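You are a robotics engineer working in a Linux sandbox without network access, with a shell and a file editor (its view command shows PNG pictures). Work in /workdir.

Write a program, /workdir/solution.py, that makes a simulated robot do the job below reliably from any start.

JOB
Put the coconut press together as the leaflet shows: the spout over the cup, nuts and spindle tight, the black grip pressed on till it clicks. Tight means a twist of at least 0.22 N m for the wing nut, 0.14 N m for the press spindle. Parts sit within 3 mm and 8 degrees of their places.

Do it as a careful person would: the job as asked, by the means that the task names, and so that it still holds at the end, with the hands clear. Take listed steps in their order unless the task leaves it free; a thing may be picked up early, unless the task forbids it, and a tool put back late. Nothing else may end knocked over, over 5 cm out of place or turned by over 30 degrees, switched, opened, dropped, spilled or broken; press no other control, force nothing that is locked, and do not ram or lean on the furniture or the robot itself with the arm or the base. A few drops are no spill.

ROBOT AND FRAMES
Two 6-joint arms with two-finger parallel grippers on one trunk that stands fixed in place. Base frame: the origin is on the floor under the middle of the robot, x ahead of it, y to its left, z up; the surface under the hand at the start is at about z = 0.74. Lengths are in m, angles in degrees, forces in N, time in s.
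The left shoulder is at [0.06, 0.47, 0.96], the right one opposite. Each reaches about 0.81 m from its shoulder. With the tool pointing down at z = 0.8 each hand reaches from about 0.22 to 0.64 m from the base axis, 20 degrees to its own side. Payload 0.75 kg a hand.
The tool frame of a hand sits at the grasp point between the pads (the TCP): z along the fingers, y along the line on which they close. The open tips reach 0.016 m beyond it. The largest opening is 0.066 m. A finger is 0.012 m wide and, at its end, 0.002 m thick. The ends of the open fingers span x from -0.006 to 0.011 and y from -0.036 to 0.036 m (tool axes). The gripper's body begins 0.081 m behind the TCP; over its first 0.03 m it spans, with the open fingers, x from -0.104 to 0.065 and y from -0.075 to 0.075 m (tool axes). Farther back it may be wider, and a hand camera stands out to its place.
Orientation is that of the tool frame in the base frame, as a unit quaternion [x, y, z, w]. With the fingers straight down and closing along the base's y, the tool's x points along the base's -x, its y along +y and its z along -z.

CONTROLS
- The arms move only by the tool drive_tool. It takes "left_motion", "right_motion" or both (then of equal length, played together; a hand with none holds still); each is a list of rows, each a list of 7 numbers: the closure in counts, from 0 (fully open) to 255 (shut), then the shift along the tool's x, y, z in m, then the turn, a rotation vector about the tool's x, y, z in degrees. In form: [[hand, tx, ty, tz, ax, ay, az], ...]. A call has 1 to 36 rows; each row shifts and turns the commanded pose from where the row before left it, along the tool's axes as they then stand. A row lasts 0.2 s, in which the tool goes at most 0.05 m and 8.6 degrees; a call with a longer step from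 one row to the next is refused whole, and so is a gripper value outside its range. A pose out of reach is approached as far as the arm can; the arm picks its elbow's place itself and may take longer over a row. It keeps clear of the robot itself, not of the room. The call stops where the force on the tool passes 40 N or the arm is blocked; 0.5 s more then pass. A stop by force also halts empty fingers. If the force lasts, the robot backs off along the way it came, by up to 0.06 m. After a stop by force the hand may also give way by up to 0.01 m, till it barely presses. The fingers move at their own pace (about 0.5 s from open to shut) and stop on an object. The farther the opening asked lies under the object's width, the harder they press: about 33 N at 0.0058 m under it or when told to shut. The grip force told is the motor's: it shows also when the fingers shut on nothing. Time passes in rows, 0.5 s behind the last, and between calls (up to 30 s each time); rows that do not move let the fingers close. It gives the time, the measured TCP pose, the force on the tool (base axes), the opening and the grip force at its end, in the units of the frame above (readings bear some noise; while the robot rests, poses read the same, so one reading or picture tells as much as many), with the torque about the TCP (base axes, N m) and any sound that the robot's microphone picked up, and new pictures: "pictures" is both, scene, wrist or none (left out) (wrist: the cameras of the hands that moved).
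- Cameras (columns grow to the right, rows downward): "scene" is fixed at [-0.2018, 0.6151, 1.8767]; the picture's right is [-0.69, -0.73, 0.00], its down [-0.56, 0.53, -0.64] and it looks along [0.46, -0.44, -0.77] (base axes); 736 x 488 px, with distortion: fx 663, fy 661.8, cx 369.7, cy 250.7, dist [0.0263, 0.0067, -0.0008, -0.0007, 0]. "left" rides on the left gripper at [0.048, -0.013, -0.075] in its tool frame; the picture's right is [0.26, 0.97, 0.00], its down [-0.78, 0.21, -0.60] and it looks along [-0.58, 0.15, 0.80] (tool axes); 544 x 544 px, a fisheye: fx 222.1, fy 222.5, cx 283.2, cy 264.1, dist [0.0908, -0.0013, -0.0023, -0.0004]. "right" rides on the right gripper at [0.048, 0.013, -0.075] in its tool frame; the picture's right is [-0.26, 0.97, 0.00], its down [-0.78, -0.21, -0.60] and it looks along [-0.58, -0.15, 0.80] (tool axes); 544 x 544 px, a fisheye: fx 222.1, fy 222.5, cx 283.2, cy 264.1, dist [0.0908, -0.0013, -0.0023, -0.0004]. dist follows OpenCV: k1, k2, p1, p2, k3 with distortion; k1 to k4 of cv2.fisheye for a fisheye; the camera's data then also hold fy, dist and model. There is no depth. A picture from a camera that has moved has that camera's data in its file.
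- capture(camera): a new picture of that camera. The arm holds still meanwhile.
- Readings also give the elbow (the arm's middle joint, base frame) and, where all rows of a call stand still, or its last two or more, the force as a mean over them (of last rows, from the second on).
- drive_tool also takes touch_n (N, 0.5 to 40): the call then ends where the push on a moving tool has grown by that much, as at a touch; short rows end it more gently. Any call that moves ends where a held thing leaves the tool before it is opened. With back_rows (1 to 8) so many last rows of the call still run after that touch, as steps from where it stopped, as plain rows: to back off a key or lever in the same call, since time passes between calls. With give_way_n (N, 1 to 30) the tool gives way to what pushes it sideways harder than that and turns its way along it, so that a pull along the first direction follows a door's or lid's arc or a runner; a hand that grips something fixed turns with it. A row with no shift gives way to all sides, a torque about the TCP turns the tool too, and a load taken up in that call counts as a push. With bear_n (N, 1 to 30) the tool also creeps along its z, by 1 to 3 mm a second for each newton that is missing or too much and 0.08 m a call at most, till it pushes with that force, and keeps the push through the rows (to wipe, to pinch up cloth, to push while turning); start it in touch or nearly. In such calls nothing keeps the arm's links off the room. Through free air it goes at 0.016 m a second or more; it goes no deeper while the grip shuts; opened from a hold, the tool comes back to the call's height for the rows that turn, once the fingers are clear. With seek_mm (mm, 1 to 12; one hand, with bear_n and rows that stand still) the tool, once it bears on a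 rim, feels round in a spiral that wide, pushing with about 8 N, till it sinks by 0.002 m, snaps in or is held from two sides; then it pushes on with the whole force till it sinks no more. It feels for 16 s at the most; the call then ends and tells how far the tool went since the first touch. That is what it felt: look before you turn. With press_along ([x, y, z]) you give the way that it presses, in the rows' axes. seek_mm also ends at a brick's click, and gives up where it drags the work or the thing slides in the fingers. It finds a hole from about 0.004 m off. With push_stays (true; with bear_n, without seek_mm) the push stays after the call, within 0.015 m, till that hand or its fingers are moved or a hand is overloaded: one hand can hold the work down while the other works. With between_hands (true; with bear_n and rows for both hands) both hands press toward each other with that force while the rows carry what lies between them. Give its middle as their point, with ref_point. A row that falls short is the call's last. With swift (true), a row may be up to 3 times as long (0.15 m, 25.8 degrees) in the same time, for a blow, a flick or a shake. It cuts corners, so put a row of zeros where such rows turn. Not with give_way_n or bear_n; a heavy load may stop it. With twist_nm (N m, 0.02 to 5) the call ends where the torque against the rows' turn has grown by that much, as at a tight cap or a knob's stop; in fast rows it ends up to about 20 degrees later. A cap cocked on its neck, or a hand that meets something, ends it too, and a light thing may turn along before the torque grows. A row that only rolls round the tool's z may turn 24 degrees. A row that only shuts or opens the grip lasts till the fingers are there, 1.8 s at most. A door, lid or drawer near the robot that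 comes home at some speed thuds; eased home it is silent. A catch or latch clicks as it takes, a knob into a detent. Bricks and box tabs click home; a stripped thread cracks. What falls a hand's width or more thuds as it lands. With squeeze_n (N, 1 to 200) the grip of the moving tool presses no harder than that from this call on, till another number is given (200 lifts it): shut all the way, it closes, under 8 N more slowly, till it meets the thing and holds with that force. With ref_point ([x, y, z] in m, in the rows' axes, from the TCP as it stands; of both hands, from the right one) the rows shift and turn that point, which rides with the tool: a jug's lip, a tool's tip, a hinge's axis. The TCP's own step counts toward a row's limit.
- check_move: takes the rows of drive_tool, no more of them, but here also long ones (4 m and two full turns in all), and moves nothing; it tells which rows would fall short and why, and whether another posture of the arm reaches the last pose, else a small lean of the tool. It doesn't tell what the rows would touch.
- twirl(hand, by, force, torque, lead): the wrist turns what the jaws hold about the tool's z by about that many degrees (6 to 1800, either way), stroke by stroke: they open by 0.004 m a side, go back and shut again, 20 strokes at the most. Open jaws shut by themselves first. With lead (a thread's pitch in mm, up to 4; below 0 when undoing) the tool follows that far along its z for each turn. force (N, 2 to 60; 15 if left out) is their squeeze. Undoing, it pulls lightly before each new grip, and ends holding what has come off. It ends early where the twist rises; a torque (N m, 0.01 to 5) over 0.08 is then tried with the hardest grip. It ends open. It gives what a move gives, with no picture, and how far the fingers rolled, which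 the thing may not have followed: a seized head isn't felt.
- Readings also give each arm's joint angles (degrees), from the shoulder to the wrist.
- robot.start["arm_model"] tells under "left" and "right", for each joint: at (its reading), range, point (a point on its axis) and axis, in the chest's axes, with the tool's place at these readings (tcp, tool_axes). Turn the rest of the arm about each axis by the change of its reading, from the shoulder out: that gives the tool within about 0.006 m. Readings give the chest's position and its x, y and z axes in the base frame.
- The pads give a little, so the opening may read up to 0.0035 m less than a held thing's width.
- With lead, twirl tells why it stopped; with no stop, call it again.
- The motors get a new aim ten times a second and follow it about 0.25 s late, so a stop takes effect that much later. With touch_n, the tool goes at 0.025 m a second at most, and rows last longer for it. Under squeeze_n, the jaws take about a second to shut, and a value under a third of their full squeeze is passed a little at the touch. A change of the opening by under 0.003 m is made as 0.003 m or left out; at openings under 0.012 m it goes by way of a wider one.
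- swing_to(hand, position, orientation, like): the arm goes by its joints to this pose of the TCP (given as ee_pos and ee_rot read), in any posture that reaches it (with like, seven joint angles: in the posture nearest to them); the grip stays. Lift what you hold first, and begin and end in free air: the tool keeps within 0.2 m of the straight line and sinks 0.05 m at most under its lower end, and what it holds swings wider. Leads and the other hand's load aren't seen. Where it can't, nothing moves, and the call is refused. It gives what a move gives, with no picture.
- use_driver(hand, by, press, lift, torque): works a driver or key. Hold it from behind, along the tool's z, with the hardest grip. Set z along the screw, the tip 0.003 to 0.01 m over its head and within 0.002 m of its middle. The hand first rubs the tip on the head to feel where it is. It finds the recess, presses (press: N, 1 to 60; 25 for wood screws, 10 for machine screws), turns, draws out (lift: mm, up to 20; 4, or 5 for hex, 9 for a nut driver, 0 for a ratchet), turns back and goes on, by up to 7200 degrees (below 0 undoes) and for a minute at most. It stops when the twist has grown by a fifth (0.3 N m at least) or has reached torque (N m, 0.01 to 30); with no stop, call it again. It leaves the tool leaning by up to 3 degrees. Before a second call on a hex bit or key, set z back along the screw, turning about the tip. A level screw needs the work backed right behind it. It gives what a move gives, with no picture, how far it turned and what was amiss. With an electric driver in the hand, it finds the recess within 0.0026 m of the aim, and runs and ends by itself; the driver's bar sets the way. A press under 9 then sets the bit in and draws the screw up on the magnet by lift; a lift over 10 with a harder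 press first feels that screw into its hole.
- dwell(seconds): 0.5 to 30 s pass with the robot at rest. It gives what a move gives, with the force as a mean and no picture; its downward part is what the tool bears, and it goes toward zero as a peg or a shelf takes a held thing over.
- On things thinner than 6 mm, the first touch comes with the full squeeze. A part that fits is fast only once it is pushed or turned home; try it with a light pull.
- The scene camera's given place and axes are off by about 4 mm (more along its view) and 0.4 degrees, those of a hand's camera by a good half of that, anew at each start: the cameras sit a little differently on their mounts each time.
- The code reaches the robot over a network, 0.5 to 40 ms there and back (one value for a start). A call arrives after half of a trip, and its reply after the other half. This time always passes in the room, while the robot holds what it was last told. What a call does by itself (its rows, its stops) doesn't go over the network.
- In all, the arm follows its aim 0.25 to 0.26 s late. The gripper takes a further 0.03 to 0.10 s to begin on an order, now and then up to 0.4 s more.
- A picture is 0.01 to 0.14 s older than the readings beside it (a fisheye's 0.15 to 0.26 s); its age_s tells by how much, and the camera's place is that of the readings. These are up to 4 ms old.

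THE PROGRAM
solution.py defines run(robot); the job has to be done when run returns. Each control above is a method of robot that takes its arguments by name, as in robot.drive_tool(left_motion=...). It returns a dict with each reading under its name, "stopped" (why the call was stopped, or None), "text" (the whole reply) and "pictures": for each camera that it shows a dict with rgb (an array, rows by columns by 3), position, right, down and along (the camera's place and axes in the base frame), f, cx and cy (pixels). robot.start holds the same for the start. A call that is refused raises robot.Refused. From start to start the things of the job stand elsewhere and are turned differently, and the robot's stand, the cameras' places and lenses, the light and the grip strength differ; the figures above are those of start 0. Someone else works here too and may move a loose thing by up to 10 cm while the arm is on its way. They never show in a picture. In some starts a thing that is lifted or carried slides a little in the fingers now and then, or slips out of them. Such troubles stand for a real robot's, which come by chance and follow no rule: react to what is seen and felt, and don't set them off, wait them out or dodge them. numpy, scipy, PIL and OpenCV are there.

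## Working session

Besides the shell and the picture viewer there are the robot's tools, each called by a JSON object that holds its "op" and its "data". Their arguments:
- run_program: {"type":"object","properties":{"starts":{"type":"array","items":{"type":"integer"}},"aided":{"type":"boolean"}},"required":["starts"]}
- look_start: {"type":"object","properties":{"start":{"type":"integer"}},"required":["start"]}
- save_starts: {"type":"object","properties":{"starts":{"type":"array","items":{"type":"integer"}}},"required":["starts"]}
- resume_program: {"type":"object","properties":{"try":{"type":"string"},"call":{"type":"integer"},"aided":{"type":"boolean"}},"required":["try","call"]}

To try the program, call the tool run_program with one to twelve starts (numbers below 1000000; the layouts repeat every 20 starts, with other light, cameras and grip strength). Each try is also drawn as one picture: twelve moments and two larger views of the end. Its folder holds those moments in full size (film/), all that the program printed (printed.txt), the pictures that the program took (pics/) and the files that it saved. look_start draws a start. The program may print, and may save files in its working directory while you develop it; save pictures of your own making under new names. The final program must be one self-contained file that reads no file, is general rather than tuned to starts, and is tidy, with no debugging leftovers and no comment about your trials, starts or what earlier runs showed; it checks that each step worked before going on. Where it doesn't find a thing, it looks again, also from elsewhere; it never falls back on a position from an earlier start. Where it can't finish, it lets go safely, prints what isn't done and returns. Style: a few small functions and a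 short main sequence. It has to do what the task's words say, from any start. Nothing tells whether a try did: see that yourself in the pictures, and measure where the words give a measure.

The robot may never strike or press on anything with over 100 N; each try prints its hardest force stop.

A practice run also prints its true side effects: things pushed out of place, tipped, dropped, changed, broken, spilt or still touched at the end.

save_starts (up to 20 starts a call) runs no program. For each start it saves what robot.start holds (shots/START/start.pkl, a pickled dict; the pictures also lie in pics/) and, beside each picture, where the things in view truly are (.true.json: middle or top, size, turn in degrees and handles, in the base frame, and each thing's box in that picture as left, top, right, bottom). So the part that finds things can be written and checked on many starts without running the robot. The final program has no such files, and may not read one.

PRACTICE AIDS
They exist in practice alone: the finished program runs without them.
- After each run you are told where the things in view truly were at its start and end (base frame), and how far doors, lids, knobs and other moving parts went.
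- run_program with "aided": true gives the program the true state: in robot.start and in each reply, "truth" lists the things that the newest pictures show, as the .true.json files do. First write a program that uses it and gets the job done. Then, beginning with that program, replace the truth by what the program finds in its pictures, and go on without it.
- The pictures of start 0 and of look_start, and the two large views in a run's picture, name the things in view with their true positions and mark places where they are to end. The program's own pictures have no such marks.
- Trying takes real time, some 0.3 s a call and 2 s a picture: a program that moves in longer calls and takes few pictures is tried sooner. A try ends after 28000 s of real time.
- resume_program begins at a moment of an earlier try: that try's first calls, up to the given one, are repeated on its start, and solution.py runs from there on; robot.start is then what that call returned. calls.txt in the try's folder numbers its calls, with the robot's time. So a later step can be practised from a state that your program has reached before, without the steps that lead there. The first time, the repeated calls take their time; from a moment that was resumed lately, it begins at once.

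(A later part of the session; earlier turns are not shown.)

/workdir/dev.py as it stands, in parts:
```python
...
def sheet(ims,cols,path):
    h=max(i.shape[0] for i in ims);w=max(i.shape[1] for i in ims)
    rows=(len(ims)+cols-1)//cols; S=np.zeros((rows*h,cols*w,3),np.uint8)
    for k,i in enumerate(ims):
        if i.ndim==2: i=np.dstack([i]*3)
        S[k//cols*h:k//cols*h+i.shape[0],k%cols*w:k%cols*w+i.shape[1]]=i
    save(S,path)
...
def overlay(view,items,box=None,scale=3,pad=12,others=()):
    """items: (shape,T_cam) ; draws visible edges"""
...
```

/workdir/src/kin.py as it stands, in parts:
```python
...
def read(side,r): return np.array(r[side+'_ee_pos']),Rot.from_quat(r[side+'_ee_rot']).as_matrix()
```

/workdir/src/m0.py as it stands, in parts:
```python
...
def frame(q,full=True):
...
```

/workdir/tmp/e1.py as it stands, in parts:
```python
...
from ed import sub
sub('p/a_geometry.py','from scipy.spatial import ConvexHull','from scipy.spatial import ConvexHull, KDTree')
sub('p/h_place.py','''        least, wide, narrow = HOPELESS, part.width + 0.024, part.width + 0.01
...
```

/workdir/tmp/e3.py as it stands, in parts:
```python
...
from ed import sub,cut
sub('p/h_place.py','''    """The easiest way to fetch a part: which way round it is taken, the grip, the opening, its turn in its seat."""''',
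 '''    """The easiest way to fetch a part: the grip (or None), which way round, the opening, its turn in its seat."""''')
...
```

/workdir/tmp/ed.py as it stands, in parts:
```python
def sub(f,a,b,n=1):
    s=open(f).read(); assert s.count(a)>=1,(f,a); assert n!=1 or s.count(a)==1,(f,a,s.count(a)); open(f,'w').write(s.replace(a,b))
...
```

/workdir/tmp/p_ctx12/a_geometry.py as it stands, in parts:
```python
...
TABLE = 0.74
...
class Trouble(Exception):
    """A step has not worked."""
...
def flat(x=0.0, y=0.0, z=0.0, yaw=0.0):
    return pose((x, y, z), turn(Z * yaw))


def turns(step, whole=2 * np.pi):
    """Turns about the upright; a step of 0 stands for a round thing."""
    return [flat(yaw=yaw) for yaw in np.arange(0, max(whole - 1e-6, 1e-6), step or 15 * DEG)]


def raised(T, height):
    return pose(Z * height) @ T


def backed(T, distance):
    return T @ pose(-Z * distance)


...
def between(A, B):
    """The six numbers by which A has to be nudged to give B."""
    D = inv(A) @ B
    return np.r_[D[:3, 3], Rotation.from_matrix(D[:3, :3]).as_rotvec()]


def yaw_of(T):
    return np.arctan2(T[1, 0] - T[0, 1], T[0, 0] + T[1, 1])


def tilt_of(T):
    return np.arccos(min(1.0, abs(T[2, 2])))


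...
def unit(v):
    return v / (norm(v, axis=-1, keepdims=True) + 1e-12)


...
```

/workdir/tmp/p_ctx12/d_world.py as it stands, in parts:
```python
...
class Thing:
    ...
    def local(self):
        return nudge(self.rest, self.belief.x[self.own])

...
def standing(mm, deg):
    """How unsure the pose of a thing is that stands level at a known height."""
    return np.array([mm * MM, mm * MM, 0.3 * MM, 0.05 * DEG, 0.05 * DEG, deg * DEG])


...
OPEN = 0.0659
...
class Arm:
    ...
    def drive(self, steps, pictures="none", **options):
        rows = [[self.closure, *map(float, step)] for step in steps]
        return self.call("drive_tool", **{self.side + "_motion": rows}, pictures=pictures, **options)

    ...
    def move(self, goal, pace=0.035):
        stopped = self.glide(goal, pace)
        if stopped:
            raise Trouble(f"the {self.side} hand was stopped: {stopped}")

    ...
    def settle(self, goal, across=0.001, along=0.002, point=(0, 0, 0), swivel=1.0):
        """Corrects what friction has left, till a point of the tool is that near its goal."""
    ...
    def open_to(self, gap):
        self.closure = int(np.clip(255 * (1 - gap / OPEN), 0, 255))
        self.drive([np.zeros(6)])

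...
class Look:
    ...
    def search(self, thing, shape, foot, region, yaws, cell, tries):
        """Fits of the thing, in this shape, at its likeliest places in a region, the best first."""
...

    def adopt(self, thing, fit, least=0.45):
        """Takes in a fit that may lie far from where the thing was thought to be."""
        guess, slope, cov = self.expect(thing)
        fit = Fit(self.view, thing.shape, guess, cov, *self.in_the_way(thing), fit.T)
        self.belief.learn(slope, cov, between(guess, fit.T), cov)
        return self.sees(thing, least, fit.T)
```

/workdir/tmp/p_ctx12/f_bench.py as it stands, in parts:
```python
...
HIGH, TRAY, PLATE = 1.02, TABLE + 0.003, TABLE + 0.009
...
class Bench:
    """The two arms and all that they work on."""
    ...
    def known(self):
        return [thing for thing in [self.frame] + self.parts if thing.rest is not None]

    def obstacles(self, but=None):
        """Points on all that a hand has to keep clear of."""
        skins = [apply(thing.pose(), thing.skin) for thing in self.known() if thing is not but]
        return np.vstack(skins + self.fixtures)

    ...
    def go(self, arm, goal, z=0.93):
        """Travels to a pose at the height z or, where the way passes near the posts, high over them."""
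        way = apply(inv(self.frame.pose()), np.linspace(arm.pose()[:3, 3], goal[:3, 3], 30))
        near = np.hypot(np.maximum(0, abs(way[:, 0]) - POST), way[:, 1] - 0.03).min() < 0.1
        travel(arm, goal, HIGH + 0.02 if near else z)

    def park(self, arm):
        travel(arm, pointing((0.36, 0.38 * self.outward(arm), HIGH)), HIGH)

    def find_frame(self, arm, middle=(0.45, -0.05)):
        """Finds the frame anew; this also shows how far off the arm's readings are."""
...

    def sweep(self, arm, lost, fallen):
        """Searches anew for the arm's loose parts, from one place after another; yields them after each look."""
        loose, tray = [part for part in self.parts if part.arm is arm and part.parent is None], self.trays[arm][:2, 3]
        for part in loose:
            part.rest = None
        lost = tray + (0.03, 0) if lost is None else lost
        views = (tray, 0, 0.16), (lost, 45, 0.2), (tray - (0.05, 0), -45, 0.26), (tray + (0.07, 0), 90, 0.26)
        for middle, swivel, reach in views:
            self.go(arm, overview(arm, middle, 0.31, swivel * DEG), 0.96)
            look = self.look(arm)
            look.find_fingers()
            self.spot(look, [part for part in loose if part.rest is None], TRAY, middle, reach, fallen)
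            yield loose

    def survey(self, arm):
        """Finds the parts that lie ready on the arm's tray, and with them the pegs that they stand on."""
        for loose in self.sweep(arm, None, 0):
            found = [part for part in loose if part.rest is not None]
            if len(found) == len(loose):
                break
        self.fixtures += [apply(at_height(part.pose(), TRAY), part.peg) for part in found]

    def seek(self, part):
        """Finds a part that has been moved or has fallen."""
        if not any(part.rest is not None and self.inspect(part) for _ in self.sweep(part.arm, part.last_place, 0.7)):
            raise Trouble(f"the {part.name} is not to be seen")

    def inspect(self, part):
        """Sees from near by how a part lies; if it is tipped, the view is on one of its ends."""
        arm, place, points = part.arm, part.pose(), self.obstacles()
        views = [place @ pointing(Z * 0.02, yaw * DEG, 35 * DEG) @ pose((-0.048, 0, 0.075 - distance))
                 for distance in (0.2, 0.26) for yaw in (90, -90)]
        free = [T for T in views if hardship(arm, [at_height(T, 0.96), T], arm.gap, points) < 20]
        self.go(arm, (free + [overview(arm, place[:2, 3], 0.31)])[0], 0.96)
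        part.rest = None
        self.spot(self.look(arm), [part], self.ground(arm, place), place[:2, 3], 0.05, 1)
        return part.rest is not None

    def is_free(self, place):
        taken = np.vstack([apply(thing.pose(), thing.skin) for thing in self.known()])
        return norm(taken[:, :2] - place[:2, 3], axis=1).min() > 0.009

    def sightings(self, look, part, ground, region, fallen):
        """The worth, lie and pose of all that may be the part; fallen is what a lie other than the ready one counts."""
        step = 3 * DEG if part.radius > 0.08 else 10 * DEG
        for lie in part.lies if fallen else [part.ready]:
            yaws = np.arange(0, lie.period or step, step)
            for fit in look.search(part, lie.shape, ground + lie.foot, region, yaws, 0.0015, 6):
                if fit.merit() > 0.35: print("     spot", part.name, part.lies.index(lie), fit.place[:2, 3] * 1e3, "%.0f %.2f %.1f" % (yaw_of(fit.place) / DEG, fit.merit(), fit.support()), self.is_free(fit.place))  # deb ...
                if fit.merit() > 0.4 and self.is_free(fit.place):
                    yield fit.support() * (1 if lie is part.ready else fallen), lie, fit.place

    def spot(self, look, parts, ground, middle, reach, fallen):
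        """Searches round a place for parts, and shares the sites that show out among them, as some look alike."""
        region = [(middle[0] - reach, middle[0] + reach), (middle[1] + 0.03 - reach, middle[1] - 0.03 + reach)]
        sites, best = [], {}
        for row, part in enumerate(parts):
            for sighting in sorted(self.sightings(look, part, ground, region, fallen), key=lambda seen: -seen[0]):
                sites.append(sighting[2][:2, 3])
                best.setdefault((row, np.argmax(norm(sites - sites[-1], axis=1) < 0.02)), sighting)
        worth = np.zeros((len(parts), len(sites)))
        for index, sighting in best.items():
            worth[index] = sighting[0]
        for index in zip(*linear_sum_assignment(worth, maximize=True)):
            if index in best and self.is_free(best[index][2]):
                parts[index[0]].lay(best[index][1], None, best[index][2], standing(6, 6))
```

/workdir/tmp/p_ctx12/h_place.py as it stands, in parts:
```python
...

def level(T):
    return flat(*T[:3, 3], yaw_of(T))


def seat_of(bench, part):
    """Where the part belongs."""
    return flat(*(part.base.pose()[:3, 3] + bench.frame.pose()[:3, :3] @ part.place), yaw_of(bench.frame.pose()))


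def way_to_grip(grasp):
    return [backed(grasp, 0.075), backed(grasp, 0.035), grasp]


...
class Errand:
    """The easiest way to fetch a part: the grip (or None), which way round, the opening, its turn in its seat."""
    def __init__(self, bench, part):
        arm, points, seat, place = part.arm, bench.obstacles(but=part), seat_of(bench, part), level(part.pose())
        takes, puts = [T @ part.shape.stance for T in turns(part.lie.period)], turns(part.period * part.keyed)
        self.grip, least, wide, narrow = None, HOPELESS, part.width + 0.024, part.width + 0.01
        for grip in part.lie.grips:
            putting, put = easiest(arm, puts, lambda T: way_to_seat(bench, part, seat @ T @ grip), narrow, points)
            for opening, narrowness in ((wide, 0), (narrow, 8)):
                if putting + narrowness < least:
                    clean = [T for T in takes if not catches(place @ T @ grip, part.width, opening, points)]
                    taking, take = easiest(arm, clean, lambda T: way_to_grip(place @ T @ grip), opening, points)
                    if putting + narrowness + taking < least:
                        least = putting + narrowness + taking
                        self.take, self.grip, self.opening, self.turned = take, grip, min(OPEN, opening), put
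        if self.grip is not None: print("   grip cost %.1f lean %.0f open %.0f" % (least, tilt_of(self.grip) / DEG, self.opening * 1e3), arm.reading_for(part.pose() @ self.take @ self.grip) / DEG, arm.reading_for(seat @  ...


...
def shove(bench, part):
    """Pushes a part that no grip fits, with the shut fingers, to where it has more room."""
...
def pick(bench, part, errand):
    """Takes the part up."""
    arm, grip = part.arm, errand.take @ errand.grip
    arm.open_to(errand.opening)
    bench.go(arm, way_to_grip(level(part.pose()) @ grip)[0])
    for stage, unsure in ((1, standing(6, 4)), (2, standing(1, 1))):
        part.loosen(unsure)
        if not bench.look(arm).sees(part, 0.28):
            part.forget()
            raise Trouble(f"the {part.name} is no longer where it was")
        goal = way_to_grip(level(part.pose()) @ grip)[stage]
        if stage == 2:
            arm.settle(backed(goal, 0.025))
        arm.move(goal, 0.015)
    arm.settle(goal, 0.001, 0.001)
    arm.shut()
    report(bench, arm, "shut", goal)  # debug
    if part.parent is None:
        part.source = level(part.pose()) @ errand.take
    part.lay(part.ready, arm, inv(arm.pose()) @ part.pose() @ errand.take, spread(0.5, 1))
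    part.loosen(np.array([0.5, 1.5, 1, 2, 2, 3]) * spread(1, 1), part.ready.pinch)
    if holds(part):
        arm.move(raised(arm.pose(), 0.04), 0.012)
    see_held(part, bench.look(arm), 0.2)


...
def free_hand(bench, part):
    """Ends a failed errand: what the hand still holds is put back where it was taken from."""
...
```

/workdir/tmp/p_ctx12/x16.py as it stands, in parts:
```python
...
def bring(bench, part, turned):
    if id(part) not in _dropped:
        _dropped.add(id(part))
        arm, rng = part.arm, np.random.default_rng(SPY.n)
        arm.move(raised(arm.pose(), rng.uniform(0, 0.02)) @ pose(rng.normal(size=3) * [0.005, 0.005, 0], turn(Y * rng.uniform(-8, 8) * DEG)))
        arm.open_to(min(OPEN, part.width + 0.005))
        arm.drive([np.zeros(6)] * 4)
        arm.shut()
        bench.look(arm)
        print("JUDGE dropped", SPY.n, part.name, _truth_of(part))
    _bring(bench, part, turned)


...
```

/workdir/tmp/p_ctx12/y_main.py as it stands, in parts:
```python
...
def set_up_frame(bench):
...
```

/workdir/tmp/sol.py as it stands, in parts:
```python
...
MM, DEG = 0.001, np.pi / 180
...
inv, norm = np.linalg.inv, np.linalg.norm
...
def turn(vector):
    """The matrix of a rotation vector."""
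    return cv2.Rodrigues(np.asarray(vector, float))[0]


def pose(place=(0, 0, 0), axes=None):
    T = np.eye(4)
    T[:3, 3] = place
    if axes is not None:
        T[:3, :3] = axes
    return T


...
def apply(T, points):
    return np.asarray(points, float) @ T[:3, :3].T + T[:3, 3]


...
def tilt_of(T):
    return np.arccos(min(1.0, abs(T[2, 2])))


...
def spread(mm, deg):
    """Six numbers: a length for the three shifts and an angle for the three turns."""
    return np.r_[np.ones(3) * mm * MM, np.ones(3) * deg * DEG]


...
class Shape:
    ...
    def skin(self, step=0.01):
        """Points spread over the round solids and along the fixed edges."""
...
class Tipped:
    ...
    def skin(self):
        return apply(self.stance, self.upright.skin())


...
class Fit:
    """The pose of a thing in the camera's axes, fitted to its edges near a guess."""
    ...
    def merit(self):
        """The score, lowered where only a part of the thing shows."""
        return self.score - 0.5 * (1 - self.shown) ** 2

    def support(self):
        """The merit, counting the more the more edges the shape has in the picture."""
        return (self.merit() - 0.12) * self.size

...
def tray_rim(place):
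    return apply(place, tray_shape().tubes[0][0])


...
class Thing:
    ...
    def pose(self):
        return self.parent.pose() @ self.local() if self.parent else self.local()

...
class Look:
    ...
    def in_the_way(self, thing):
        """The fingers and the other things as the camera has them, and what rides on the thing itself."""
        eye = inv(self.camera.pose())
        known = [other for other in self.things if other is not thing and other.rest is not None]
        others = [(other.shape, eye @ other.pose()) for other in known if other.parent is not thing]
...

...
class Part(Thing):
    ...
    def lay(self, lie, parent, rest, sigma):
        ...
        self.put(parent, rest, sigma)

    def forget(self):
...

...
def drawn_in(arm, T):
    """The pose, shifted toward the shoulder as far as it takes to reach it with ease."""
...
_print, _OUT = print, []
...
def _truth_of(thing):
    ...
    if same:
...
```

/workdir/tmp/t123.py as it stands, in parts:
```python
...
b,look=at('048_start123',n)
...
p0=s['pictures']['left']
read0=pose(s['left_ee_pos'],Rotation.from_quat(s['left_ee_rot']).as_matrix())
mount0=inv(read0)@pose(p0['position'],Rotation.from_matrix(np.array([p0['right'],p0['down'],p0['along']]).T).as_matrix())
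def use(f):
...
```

View /workdir/tmp/a.png

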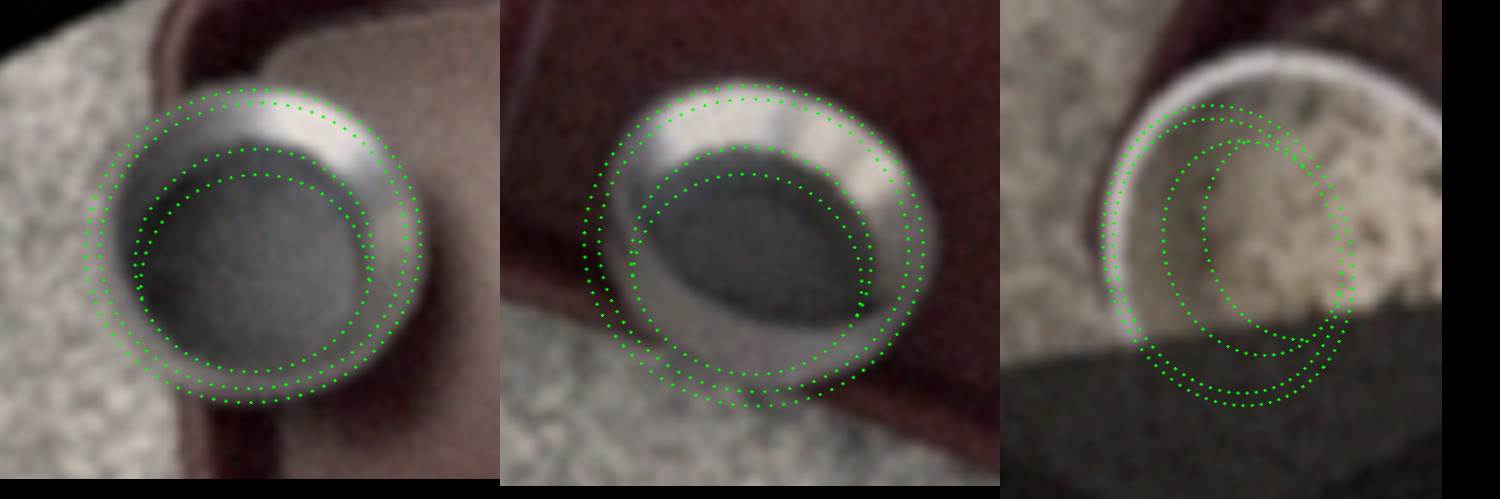

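```bash
cd /workdir; cat > tmp/t123b.py <<'EOF'
__name__="x"
exec(open("tmp/t123.py").read())
ims=[]
for k in (135,138,140):
    use(f'runs/047_start123/pics/{k}_left.png')
    part=b.strainer; part.rest=None
    eye=inv(look.camera.pose()); hiding=look.in_the_way(part)
    res=[]
    for tilt in (15,30,45):
      for a in np.arange(0,360,30)*DEG:
        place=pose((0.334,0.211,0.763),turn(np.array([np.cos(a),np.sin(a),0])*tilt*DEG))@pose(-0.012*Z)
        f=Fit(look.view,part.shape,eye@place,np.diag(spread(3,7)**2),*hiding)
        T=inv(eye)@f.T; res.append((f.merit(),"%.2f %s tilt %.0f axis %s"%(f.merit(),(apply(T,[0,0,.012])*1e3).round(),tilt_of(T)/DEG,T[:3,2].round(2)),f))
    res.sort(key=lambda r:-r[0])
    for r in res[:4]: _print(k,r[1])
    ims.append(overlay(look.view,[(part.shape,res[0][2].T)],scale=500))
sheet(ims,3,'tmp/a.png')
EOF
python3 tmp/t123b.py
```

```text
135 0.36 [337. 211. 768.] tilt 23 axis [-0.04  0.38  0.92]
135 0.35 [336. 211. 767.] tilt 24 axis [-0.03  0.4   0.91]
135 0.35 [336. 210. 766.] tilt 24 axis [-0.    0.4   0.92]
135 0.35 [336. 210. 766.] tilt 21 axis [-0.01  0.36  0.93]
138 0.47 [333. 213. 762.] tilt 33 axis [0.04 0.54 0.84]
138 0.47 [333. 213. 762.] tilt 33 axis [0.05 0.54 0.84]
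138 0.47 [333. 213. 763.] tilt 33 axis [0.04 0.54 0.84]
138 0.47 [333. 213. 763.] tilt 33 axis [0.05 0.54 0.84]
140 0.41 [333. 209. 762.] tilt 32 axis [0.06 0.52 0.85]
140 0.41 [333. 209. 763.] tilt 33 axis [0.07 0.53 0.84]
140 0.41 [333. 209. 763.] tilt 32 axis [0.04 0.53 0.85]
140 0.40 [333. 209. 764.] tilt 33 axis [0.02 0.54 0.84]
```

View /workdir/tmp/a.png

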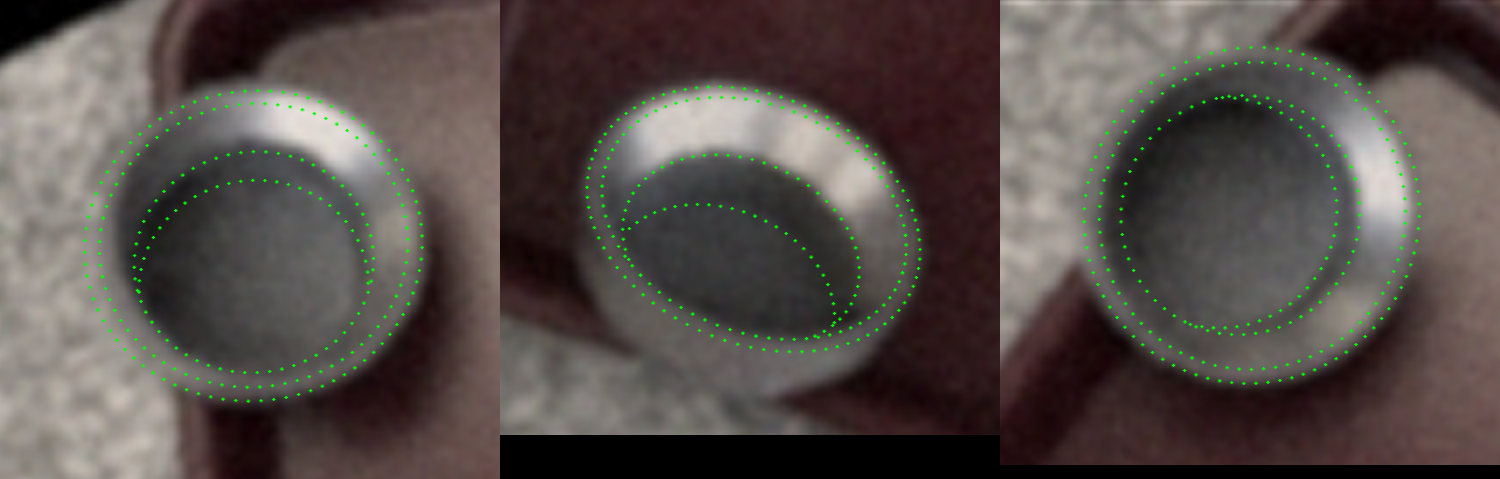

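```bash
cd /workdir; cat tmp/ed.py; cat > tmp/e7.py <<'EOF'
exec(open('tmp/ed.py').read())
sub('p/d_world.py','''    def adopt(self, thing, fit, least=0.45):''','''    def search_askew(self, thing, lie, place):
        """The best fit of a thing that looks about as if it lay level at this place, but leans on something."""
        fits, camera, hiding = [], self.camera.pose(), self.in_the_way(thing)
        top = apply(place, Z * lie.skin[:, 2].max())
        for axis in [T[:3, 0] * tilt * DEG for T in turns(45 * DEG) for tilt in (14, 32)]:
            guess, ray = pose(top, turn(axis)) @ pose(-top) @ place, camera[:3, 3] - top
            sunk = apply(place, lie.skin)[:, 2].min() - apply(guess, lie.skin)[:, 2].min()
            guess = inv(camera) @ pose(ray * sunk / ray[2]) @ guess
            fits.append(Fit(self.view, lie.shape, guess, np.diag(spread(2.5, 6) ** 2), *hiding))
            fits[-1].place = camera @ fits[-1].T
        return max(fits, key=Fit.merit)

    def adopt(self, thing, fit, least=0.45):''')
sub('p/f_bench.py','def sweep(self, arm, lost, fallen):','def sweep(self, arm, lost, fallen, askew=None):')
sub('p/f_bench.py','TRAY, middle, reach, fallen)\n            yield','TRAY, middle, reach, fallen, askew)\n            yield')
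sub('p/f_bench.py','''        """Finds a part that has been moved or has fallen."""
        if not any(part.rest is not None and self.inspect(part) for _ in self.sweep(part.arm, part.last_place, 0.7)):
            raise Trouble(f"the {part.name} is not to be seen")
''','''        """Finds a part that has been moved or has fallen: lying level or, failing that, askew."""
        for askew in (None, part):
            for _ in self.sweep(part.arm, part.last_place, 0.7, askew):
                if part.rest is not None and self.inspect(part):
                    return
        raise Trouble(f"the {part.name} is not to be seen")
''')
sub('p/f_bench.py','arm, place, points = part.arm, part.pose(), self.obstacles()','arm, place, points = part.arm, level(part.pose()), self.obstacles()')
sub('p/f_bench.py','place[:2, 3], 0.05, 1)','place[:2, 3], 0.05, 1, part)')
sub('p/f_bench.py','''    def sightings(self, look, part, ground, region, fallen):
        """The worth, lie and pose of all that may be the part; fallen is what a lie other than the ready one counts."""
''','''    def sightings(self, look, part, ground, region, fallen, askew):
        """The worth, lie, pose and its doubt for all that may be the part; fallen is what an unready lie counts."""
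''')
sub('p/f_bench.py','''            yaws = np.arange(0, lie.period or step, step)
            for fit in look.search(part, lie.shape, ground + lie.foot, region, yaws, 0.0015, 6):
                if fit.merit() > 0.35: print("     spot", part.name, part.lies.index(lie), fit.place[:2, 3] * 1e3, "%.0f %.2f %.1f" % (yaw_of(fit.place) / DEG, fit.merit(), fit.support()), self.is_free(fit.place))  # debug
                if fit.merit() > 0.4 and self.is_free(fit.place):
                    yield fit.support() * (1 if lie is part.ready else fallen), lie, fit.place

    def spot(self, look, parts, ground, middle, reach, fallen):
''','''            yaws, worth = np.arange(0, lie.period or step, step), 1 if lie is part.ready else fallen
            found = look.search(part, lie.shape, ground + lie.foot, region, yaws, 0.0015, 6)
            leaning = [look.search_askew(part, lie, fit.place) for fit in found if part is askew]
            for fits, share, doubt in ((found, 1, standing(6, 6)), (leaning, 0.75, spread(4, 6))):
                for fit in fits:
                    if fit.merit() > 0.33: print("     spot", part.name, part.lies.index(lie), share, fit.place[:3, 3] * 1e3, "%.0f tilt %.0f  %.2f %.1f" % (yaw_of(fit.place) / DEG, tilt_of(fit.place) / DEG, fit.merit(), fit.support()), self.is_free(fit.place))  # debug
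                    if fit.merit() > 0.4 and self.is_free(fit.place):
                        yield fit.support() * worth * share, lie, fit.place, doubt

    def spot(self, look, parts, ground, middle, reach, fallen, askew):
''')
sub('p/f_bench.py','''            for sighting in sorted(self.sightings(look, part, ground, region, fallen), key=lambda seen: -seen[0]):
''','''            for sighting in sorted(self.sightings(look, part, ground, region, fallen, askew), key=lambda s: -s[0]):
''')
sub('p/f_bench.py','.lay(best[index][1], None, best[index][2], standing(6, 6))','.lay(best[index][1], None, *best[index][2:])')
sub('p/h_place.py','''def level(T):
    return flat(*T[:3, 3], yaw_of(T))


''','')
sub('p/a_geometry.py','''def tilt_of(T):''','''def level(T):
    return flat(*T[:3, 3], yaw_of(T))


def tilt_of(T):''')
sub('p/h_place.py','seat_of(bench, part), level(part.pose())\n','seat_of(bench, part), part.pose()\n')
sub('p/h_place.py','way_to_grip(level(part.pose()) @ grip)[0]','way_to_grip(part.pose() @ grip)[0]')
sub('p/h_place.py','way_to_grip(level(part.pose()) @ grip)[stage]','way_to_grip(part.pose() @ grip)[stage]')
sub('p/h_place.py','part.source = level(part.pose()) @ errand.take','part.source = part.pose() @ errand.take')
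EOF
python3 tmp/e7.py
cat > p/x21.py <<'EOF'
from i_screw import *


def drop_on_rim(bench, part, rng):
    arm = part.arm
    rim = tray_rim(bench.trays[arm])
    others = np.vstack([apply(p.pose(), p.skin) for p in bench.known() if p is not part])
    room = KDTree(others[:, :2]).query(rim[:, :2])[0]
    ok = rim[(room > min(part.radius, 0.055) + 0.035) & (rim[:, 0] < 0.52) & (rim[:, 0] > 0.335)]
    spot = ok[rng.integers(len(ok))]
    inward = unit((bench.trays[arm][:3, 3] - spot) * [1, 1, 0])
    spot = spot + inward * rng.uniform(0.15, 0.6) * min(part.radius, 0.04) * (0.5 if part.radius < 0.026 else 1)
    goal = pose(np.r_[spot[:2], TABLE + rng.uniform(0.025, 0.05)] - part.pose()[:3, 3]) @ arm.pose()
    bench.go(arm, raised(goal, 0.03))
    arm.settle(raised(goal, 0.03))
    arm.move(goal, 0.01)
    arm.open_to(min(OPEN, part.width + 0.008))
    arm.drive([np.zeros(6)] * 5)
    arm.open_to(OPEN)
    arm.move(backed(arm.pose(), 0.04))
    bench.look(arm)
    print("JUDGE dropped", SPY.n, part.name, _truth_of(part))
    part.forget()


def run(robot):
    bench = Bench(robot)
    set_up_frame(bench)
    rng = np.random.default_rng(int(abs(robot.start["left_ee_pos"][1]) * 1e4))
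    orders = {bench.left: [bench.cup, bench.strainer, bench.plunger, bench.pan, bench.basket],
              bench.right: [bench.star, bench.nuts[0], bench.bar, bench.spacers[0]]}
    for arm, parts in orders.items():
        bench.park(bench.right if arm is bench.left else bench.left)
        bench.find_frame(arm, bench.frame.pose()[:2, 3])
        bench.survey(arm)
        for part in parts:
            base, place = part.base, part.place
            part.base, part.place = bench.frame, np.array([0, 0.03, 0.08 if arm is bench.left else 0.19])
            print("PART", part.name)
            try:
                if part.rest is None:
                    bench.seek(part)
                pick(bench, part, Errand(bench, part))
                home = part.source
                drop_on_rim(bench, part, rng)
                for attempt in range(3):
                    if part.rest is None:
                        bench.seek(part)
                    print("JUDGE  found", SPY.n, part.lies.index(part.lie), part.pose()[:3, 3] * 1e3, "tilt %.0f" % (tilt_of(part.pose()) / DEG))
                    try:
                        errand = Errand(bench, part)
                        if errand.grip is None:
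                            print("JUDGE  no grip")
                            shove(bench, part)
                            continue
                        pick(bench, part, errand)
                        print("JUDGE  holds", SPY.n, between(inv(errand.grip), part.local()) / spread(1, 1))
                        part.source = home
                        free_hand(bench, part)
                        part.lay(part.ready, None, home, standing(3, 3))
                        break
                    except Trouble as trouble:
                        print("JUDGE  again", trouble)
                        free_hand(bench, part)
            except (Trouble, TypeError, ValueError) as trouble:
                print("JUDGE  FAILED", part.name, trouble)
                arm.open_to(OPEN)
                arm.move(drawn_in(arm, raised(arm.pose(), 0.05)))
        bench.park(arm)
EOF
sed -n '/^def set_up_frame/,/checkpoint/p' p/y_main.py > tmp/setup_part.txt; python3 - <<'EOF'
s=open('/workdir/p/x21.py').read()
s=s.replace('def drop_on_rim',open('/workdir/tmp/setup_part.txt').read()+'\n\ndef drop_on_rim',1)
open('/workdir/p/x21.py','w').write(s)
EOF
python3 build.py p/x21.py debug; cat > tmp/t123c.py <<'EOF'
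__name__="x"
exec(open("tmp/t123.py").read())
import time
print=_print
for k,mid,reach in ((135,(0.454,0.317),0.16),(138,(0.33,0.19),0.2),(140,(0.40,0.317),0.26)):
    use(f'runs/047_start123/pics/{k}_left.png')
    part=b.strainer; part.rest=None; t=time.process_time()
    b.spot(look,[part],TRAY,np.array(mid),reach,0.7,part)
    _print(k,None if part.rest is None else (part.pose()[:3,3],tilt_of(part.pose())/DEG),time.process_time()-t)
EOF
python3 tmp/t123c.py
```

```text
def sub(f,a,b,n=1):
    s=open(f).read(); assert s.count(a)>=1,(f,a); assert n!=1 or s.count(a)==1,(f,a,s.count(a)); open(f,'w').write(s.replace(a,b))
def cut(f,a,b,new):
    s=open(f).read(); i=s.index(a); j=s.index(b,i) if b else len(s); open(f,'w').write(s[:i]+new+s[j:])
2063 lines
     spot strainer 0 0.75 [566.23 200.99 753.28] 1 tilt 32  0.38 19.5 False
     spot strainer 0 0.75 [336.17 205.1  755.83] 0 tilt 25  0.36 32.0 True
135 None 4.249106525999999
     spot strainer 0 1 [313.96  25.39 743.  ] -0 tilt 0  0.34 23.9 False
     spot strainer 0 0.75 [317.42  11.53 754.89] 2 tilt 46  0.39 30.1 False
138 None 6.223165725000001
     spot strainer 0 1 [580.76 200.6  743.  ] -0 tilt 0  0.43 29.6 True
     spot strainer 0 0.75 [579.4  204.05 747.52] 0 tilt 17  0.47 36.7 True
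     spot strainer 0 0.75 [332.5  202.76 752.96] -1 tilt 32  0.41 40.4 True
     spot strainer 0 0.75 [332.19 202.11 749.39] -0 tilt 31  0.39 37.5 True
140 (array([0.33, 0.2 , 0.75]), np.float64(32.38504482763029)) 6.833217033999999
```

{"op": "run_program", "data": {"starts": [86,91], "aided": true}}

```text
start 86: the program ran to its end; ended at 786 s after 404 calls; force stops 0; side effects: none; picture: runs/049_start86/film.png
truly, at the start (base frame, m): press frame middle [0.441, -0.081, 0.842], turned 140.0 degrees; milk cup middle [0.357, 0.149, 0.764], turned -84.0 degrees; milk strainer middle [0.355, 0.264, 0.755], turned -84.0 degrees; drip pan middle [0.521, 0.284, 0.757], turned -84.0 degrees; press basket middle [0.562, 0.164, 0.778], turned -84.0 degrees; plunger middle [0.46, 0.157, 0.762], turned -84.0 degrees; post spacer middle [0.488, -0.285, 0.763], turned -89.0 degrees; post spacer middle [0.489, -0.34, 0.763], turned -89.0 degrees; cross bar middle [0.564, -0.368, 0.75], turned -89.0 degrees; thick washer middle [0.418, -0.286, 0.757], turned -89.0 degrees; thick washer middle [0.419, -0.341, 0.757], turned -89.0 degrees; wing nut middle [0.343, -0.293, 0.754], turned -89.0 degrees; wing nut middle [0.344, -0.365, 0.754], turned -89.0 degrees; press spindle middle [0.491, -0.43, 0.776], turned -89.0 degrees; star grip middle [0.396, -0.442, 0.757], turned -89.0 degrees; basket tray middle [0.455, 0.225, 0.748], turned -84.0 degrees
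truly, at the end (base frame, m): press frame middle [0.341, -0.046, 0.842], turned 176.0 degrees; milk cup middle [0.357, 0.148, 0.764], turned -59.0 degrees; milk strainer middle [0.355, 0.263, 0.755], turned 52.0 degrees; drip pan middle [0.517, 0.285, 0.757], turned -83.0 degrees; press basket middle [0.561, 0.165, 0.778], turned -84.0 degrees; plunger middle [0.429, 0.326, 0.77], turned -83.0 degrees; post spacer middle [0.488, -0.285, 0.763], turned -89.0 degrees; post spacer middle [0.489, -0.34, 0.763], turned -89.0 degrees; cross bar middle [0.561, -0.369, 0.75], turned -89.0 degrees; thick washer middle [0.418, -0.286, 0.757], turned -89.0 degrees; thick washer middle [0.419, -0.341, 0.757], turned -89.0 degrees; wing nut middle [0.342, -0.223, 0.755], turned -87.0 degrees; wing nut middle [0.344, -0.292, 0.754], turned -88.0 degrees; press spindle middle [0.491, -0.43, 0.776], turned -89.0 degrees; star grip middle [0.395, -0.441, 0.757], turned -149.0 degrees; fittings tray middle [0.454, -0.37, 0.755], turned -89.0 degrees
JUDGE dropped 72 cup ('TRUE', [0.445, 0.335, 0.772], -84.0, 27, [0.742, 0.802])
JUDGE  found 79 0 [440.16 345.22 753.26] tilt 28
JUDGE  holds 104 [ -1.13  -7.28  -1.83 -10.59   1.96   0.97]
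JUDGE dropped 137 strainer ('TRUE', [0.363, 0.317, 0.755], -84.0, 0, [0.743, 0.767])
JUDGE  found 144 0 [360.   316.27 743.  ] tilt 0
JUDGE  holds 160 [-0.17 -0.26  0.24  0.01  0.25 -0.09]
JUDGE dropped 200 plunger ('TRUE', [0.43, 0.326, 0.77], -83.0, 16, [0.742, 0.797])
JUDGE  found 209 0 [427.48 328.97 751.87] tilt 16
JUDGE  holds 226 [ 0.36  0.49 -0.79  0.3  -0.56 -0.22]
JUDGE  again the left hand cannot reach [0.3  0.28 0.93]
JUDGE  FAILED plunger the left hand cannot reach [0.3  0.28 0.93]
JUDGE  FAILED drip pan high <= 0
JUDGE  FAILED basket the basket is no longer where it was
JUDGE dropped 292 star grip ('TRUE', [0.439, -0.481, 0.761], -89.0, 47, [0.733, 0.789])
JUDGE  found 299 0 [ 438.28 -493.57  747.81] tilt 30
JUDGE  holds 313 [ 0.02  0.45  1.54  0.21  0.74 -0.45]
JUDGE dropped 347 wing nut ('TRUE', [0.342, -0.223, 0.755], -86.0, 43, [0.733, 0.776])
JUDGE  found 353 0 [ 341.07 -365.28  743.  ] tilt 0
JUDGE  holds 369 [ 0.1   1.27  1.08  1.22  0.24 -0.15]
JUDGE  FAILED cross bar high <= 0
JUDGE  FAILED spacer the spacer is no longer where it was
calls 404 cpu 68

start 91: the program ran to its end; ended at 1486 s after 556 calls; force stops 0; side effects: none; picture: runs/049_start91/film.png
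truly, at the start (base frame, m): press frame middle [0.493, -0.069, 0.842], turned 110.0 degrees; milk cup middle [0.337, 0.193, 0.764], turned -86.0 degrees; milk strainer middle [0.34, 0.308, 0.755], turned -86.0 degrees; drip pan middle [0.506, 0.321, 0.757], turned -86.0 degrees; press basket middle [0.542, 0.199, 0.778], turned -86.0 degrees; plunger middle [0.44, 0.197, 0.762], turned -86.0 degrees; post spacer middle [0.501, -0.288, 0.763], turned -91.0 degrees; post spacer middle [0.5, -0.343, 0.763], turned -91.0 degrees; cross bar middle [0.575, -0.374, 0.75], turned -91.0 degrees; thick washer middle [0.431, -0.286, 0.757], turned -91.0 degrees; thick washer middle [0.43, -0.341, 0.757], turned -91.0 degrees; wing nut middle [0.356, -0.29, 0.754], turned -91.0 degrees; wing nut middle [0.355, -0.362, 0.754], turned -91.0 degrees; press spindle middle [0.499, -0.432, 0.776], turned -91.0 degrees; star grip middle [0.403, -0.441, 0.757], turned -91.0 degrees; fittings tray middle [0.465, -0.372, 0.755], turned -91.0 degrees
truly, at the end (base frame, m): press frame middle [0.326, -0.037, 0.842], turned 164.0 degrees; milk cup middle [0.435, 0.294, 0.764], turned -99.0 degrees; milk strainer middle [0.371, 0.068, 0.752], turned 14.0 degrees; drip pan middle [0.501, 0.379, 0.767], turned -84.0 degrees; press basket middle [0.435, 0.147, 0.788], turned -81.0 degrees; plunger middle [0.41, 0.347, 0.762], turned -94.0 degrees; post spacer middle [0.501, -0.288, 0.763], turned -91.0 degrees; post spacer middle [0.5, -0.343, 0.763], turned -91.0 degrees; cross bar middle [0.57, -0.378, 0.75], turned -90.0 degrees; thick washer middle [0.431, -0.286, 0.757], turned -91.0 degrees; thick washer middle [0.43, -0.341, 0.757], turned -91.0 degrees; wing nut middle [0.35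, -0.484, 0.758], turned -91.0 degrees; wing nut middle [0.355, -0.291, 0.754], turned -91.0 degrees; press spindle middle [0.499, -0.432, 0.776], turned -91.0 degrees; star grip middle [0.404, -0.441, 0.757], turned 29.0 degrees; fittings tray middle [0.465, -0.372, 0.755], turned -91.0 degrees
JUDGE dropped 98 cup ('TRUE', [0.41, 0.364, 0.77], -86.0, 18, [0.742, 0.798])
JUDGE  found 105 0 [410.9  374.98 750.68] tilt 20
JUDGE  again the cup is no longer where it was
JUDGE  found 122 0 [399.64 321.64 743.  ] tilt 0
JUDGE  holds 136 [-0.07 -0.09  1.03  0.16  0.13  0.4 ]
JUDGE  again the left hand cannot reach [0.2  0.34 0.93]
JUDGE  FAILED cup the left hand cannot reach [0.2  0.34 0.93]
JUDGE dropped 164 strainer ('TRUE', [0.375, 0.114, 0.761], -86.0, 44, [0.734, 0.789])
JUDGE  found 170 0 [398.84 313.79 743.  ] tilt 0
JUDGE  no grip
JUDGE  again the strainer cannot be brought to its place
JUDGE  found 178 0 [399.05 313.34 743.  ] tilt 0
JUDGE  no grip
JUDGE  again the strainer cannot be brought to its place
JUDGE  found 186 0 [399.12 313.43 743.  ] tilt 0
JUDGE  no grip
JUDGE  again the strainer cannot be brought to its place
JUDGE dropped 214 plunger ('TRUE', [0.398, 0.352, 0.762], -97.0, 0, [0.743, 0.781])
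JUDGE  FAILED plunger the plunger is not to be seen
JUDGE dropped 288 drip pan ('TRUE', [0.49, 0.38, 0.767], -87.0, 18, [0.737, 0.796])
JUDGE  FAILED drip pan the drip pan is not to be seen
JUDGE dropped 342 basket ('TRUE', [0.414, 0.151, 0.788], -83.0, 22, [0.742, 0.835])
JUDGE  found 374 0 [419.19 142.63 756.52] tilt 22
JUDGE  no grip
JUDGE  found 391 1 [398.91  84.24 755.74] tilt 32
JUDGE  no grip
JUDGE  again the basket cannot be brought to its place
JUDGE  found 410 1 [341.06 350.36 755.91] tilt 31
JUDGE  again the basket is no longer where it was
JUDGE dropped 450 star grip ('TRUE', [0.366, -0.48, 0.761], -91.0, 47, [0.733, 0.789])
JUDGE  found 457 0 [ 372.86 -490.9   747.86] tilt 30
JUDGE  holds 472 [ 0.25 -2.32  0.5  -3.41 -0.08 -0.27]
JUDGE dropped 504 wing nut ('TRUE', [0.35, -0.484, 0.758], -91.0, 47, [0.736, 0.78])
JUDGE  found 510 0 [ 358.97 -358.44  743.  ] tilt 0
JUDGE  holds 522 [ 0.34 -0.09  1.14 -0.14 -0.4  -0.32]
JUDGE  FAILED cross bar high <= 0
JUDGE  FAILED spacer the spacer is no longer where it was
calls 556 cpu 374
```

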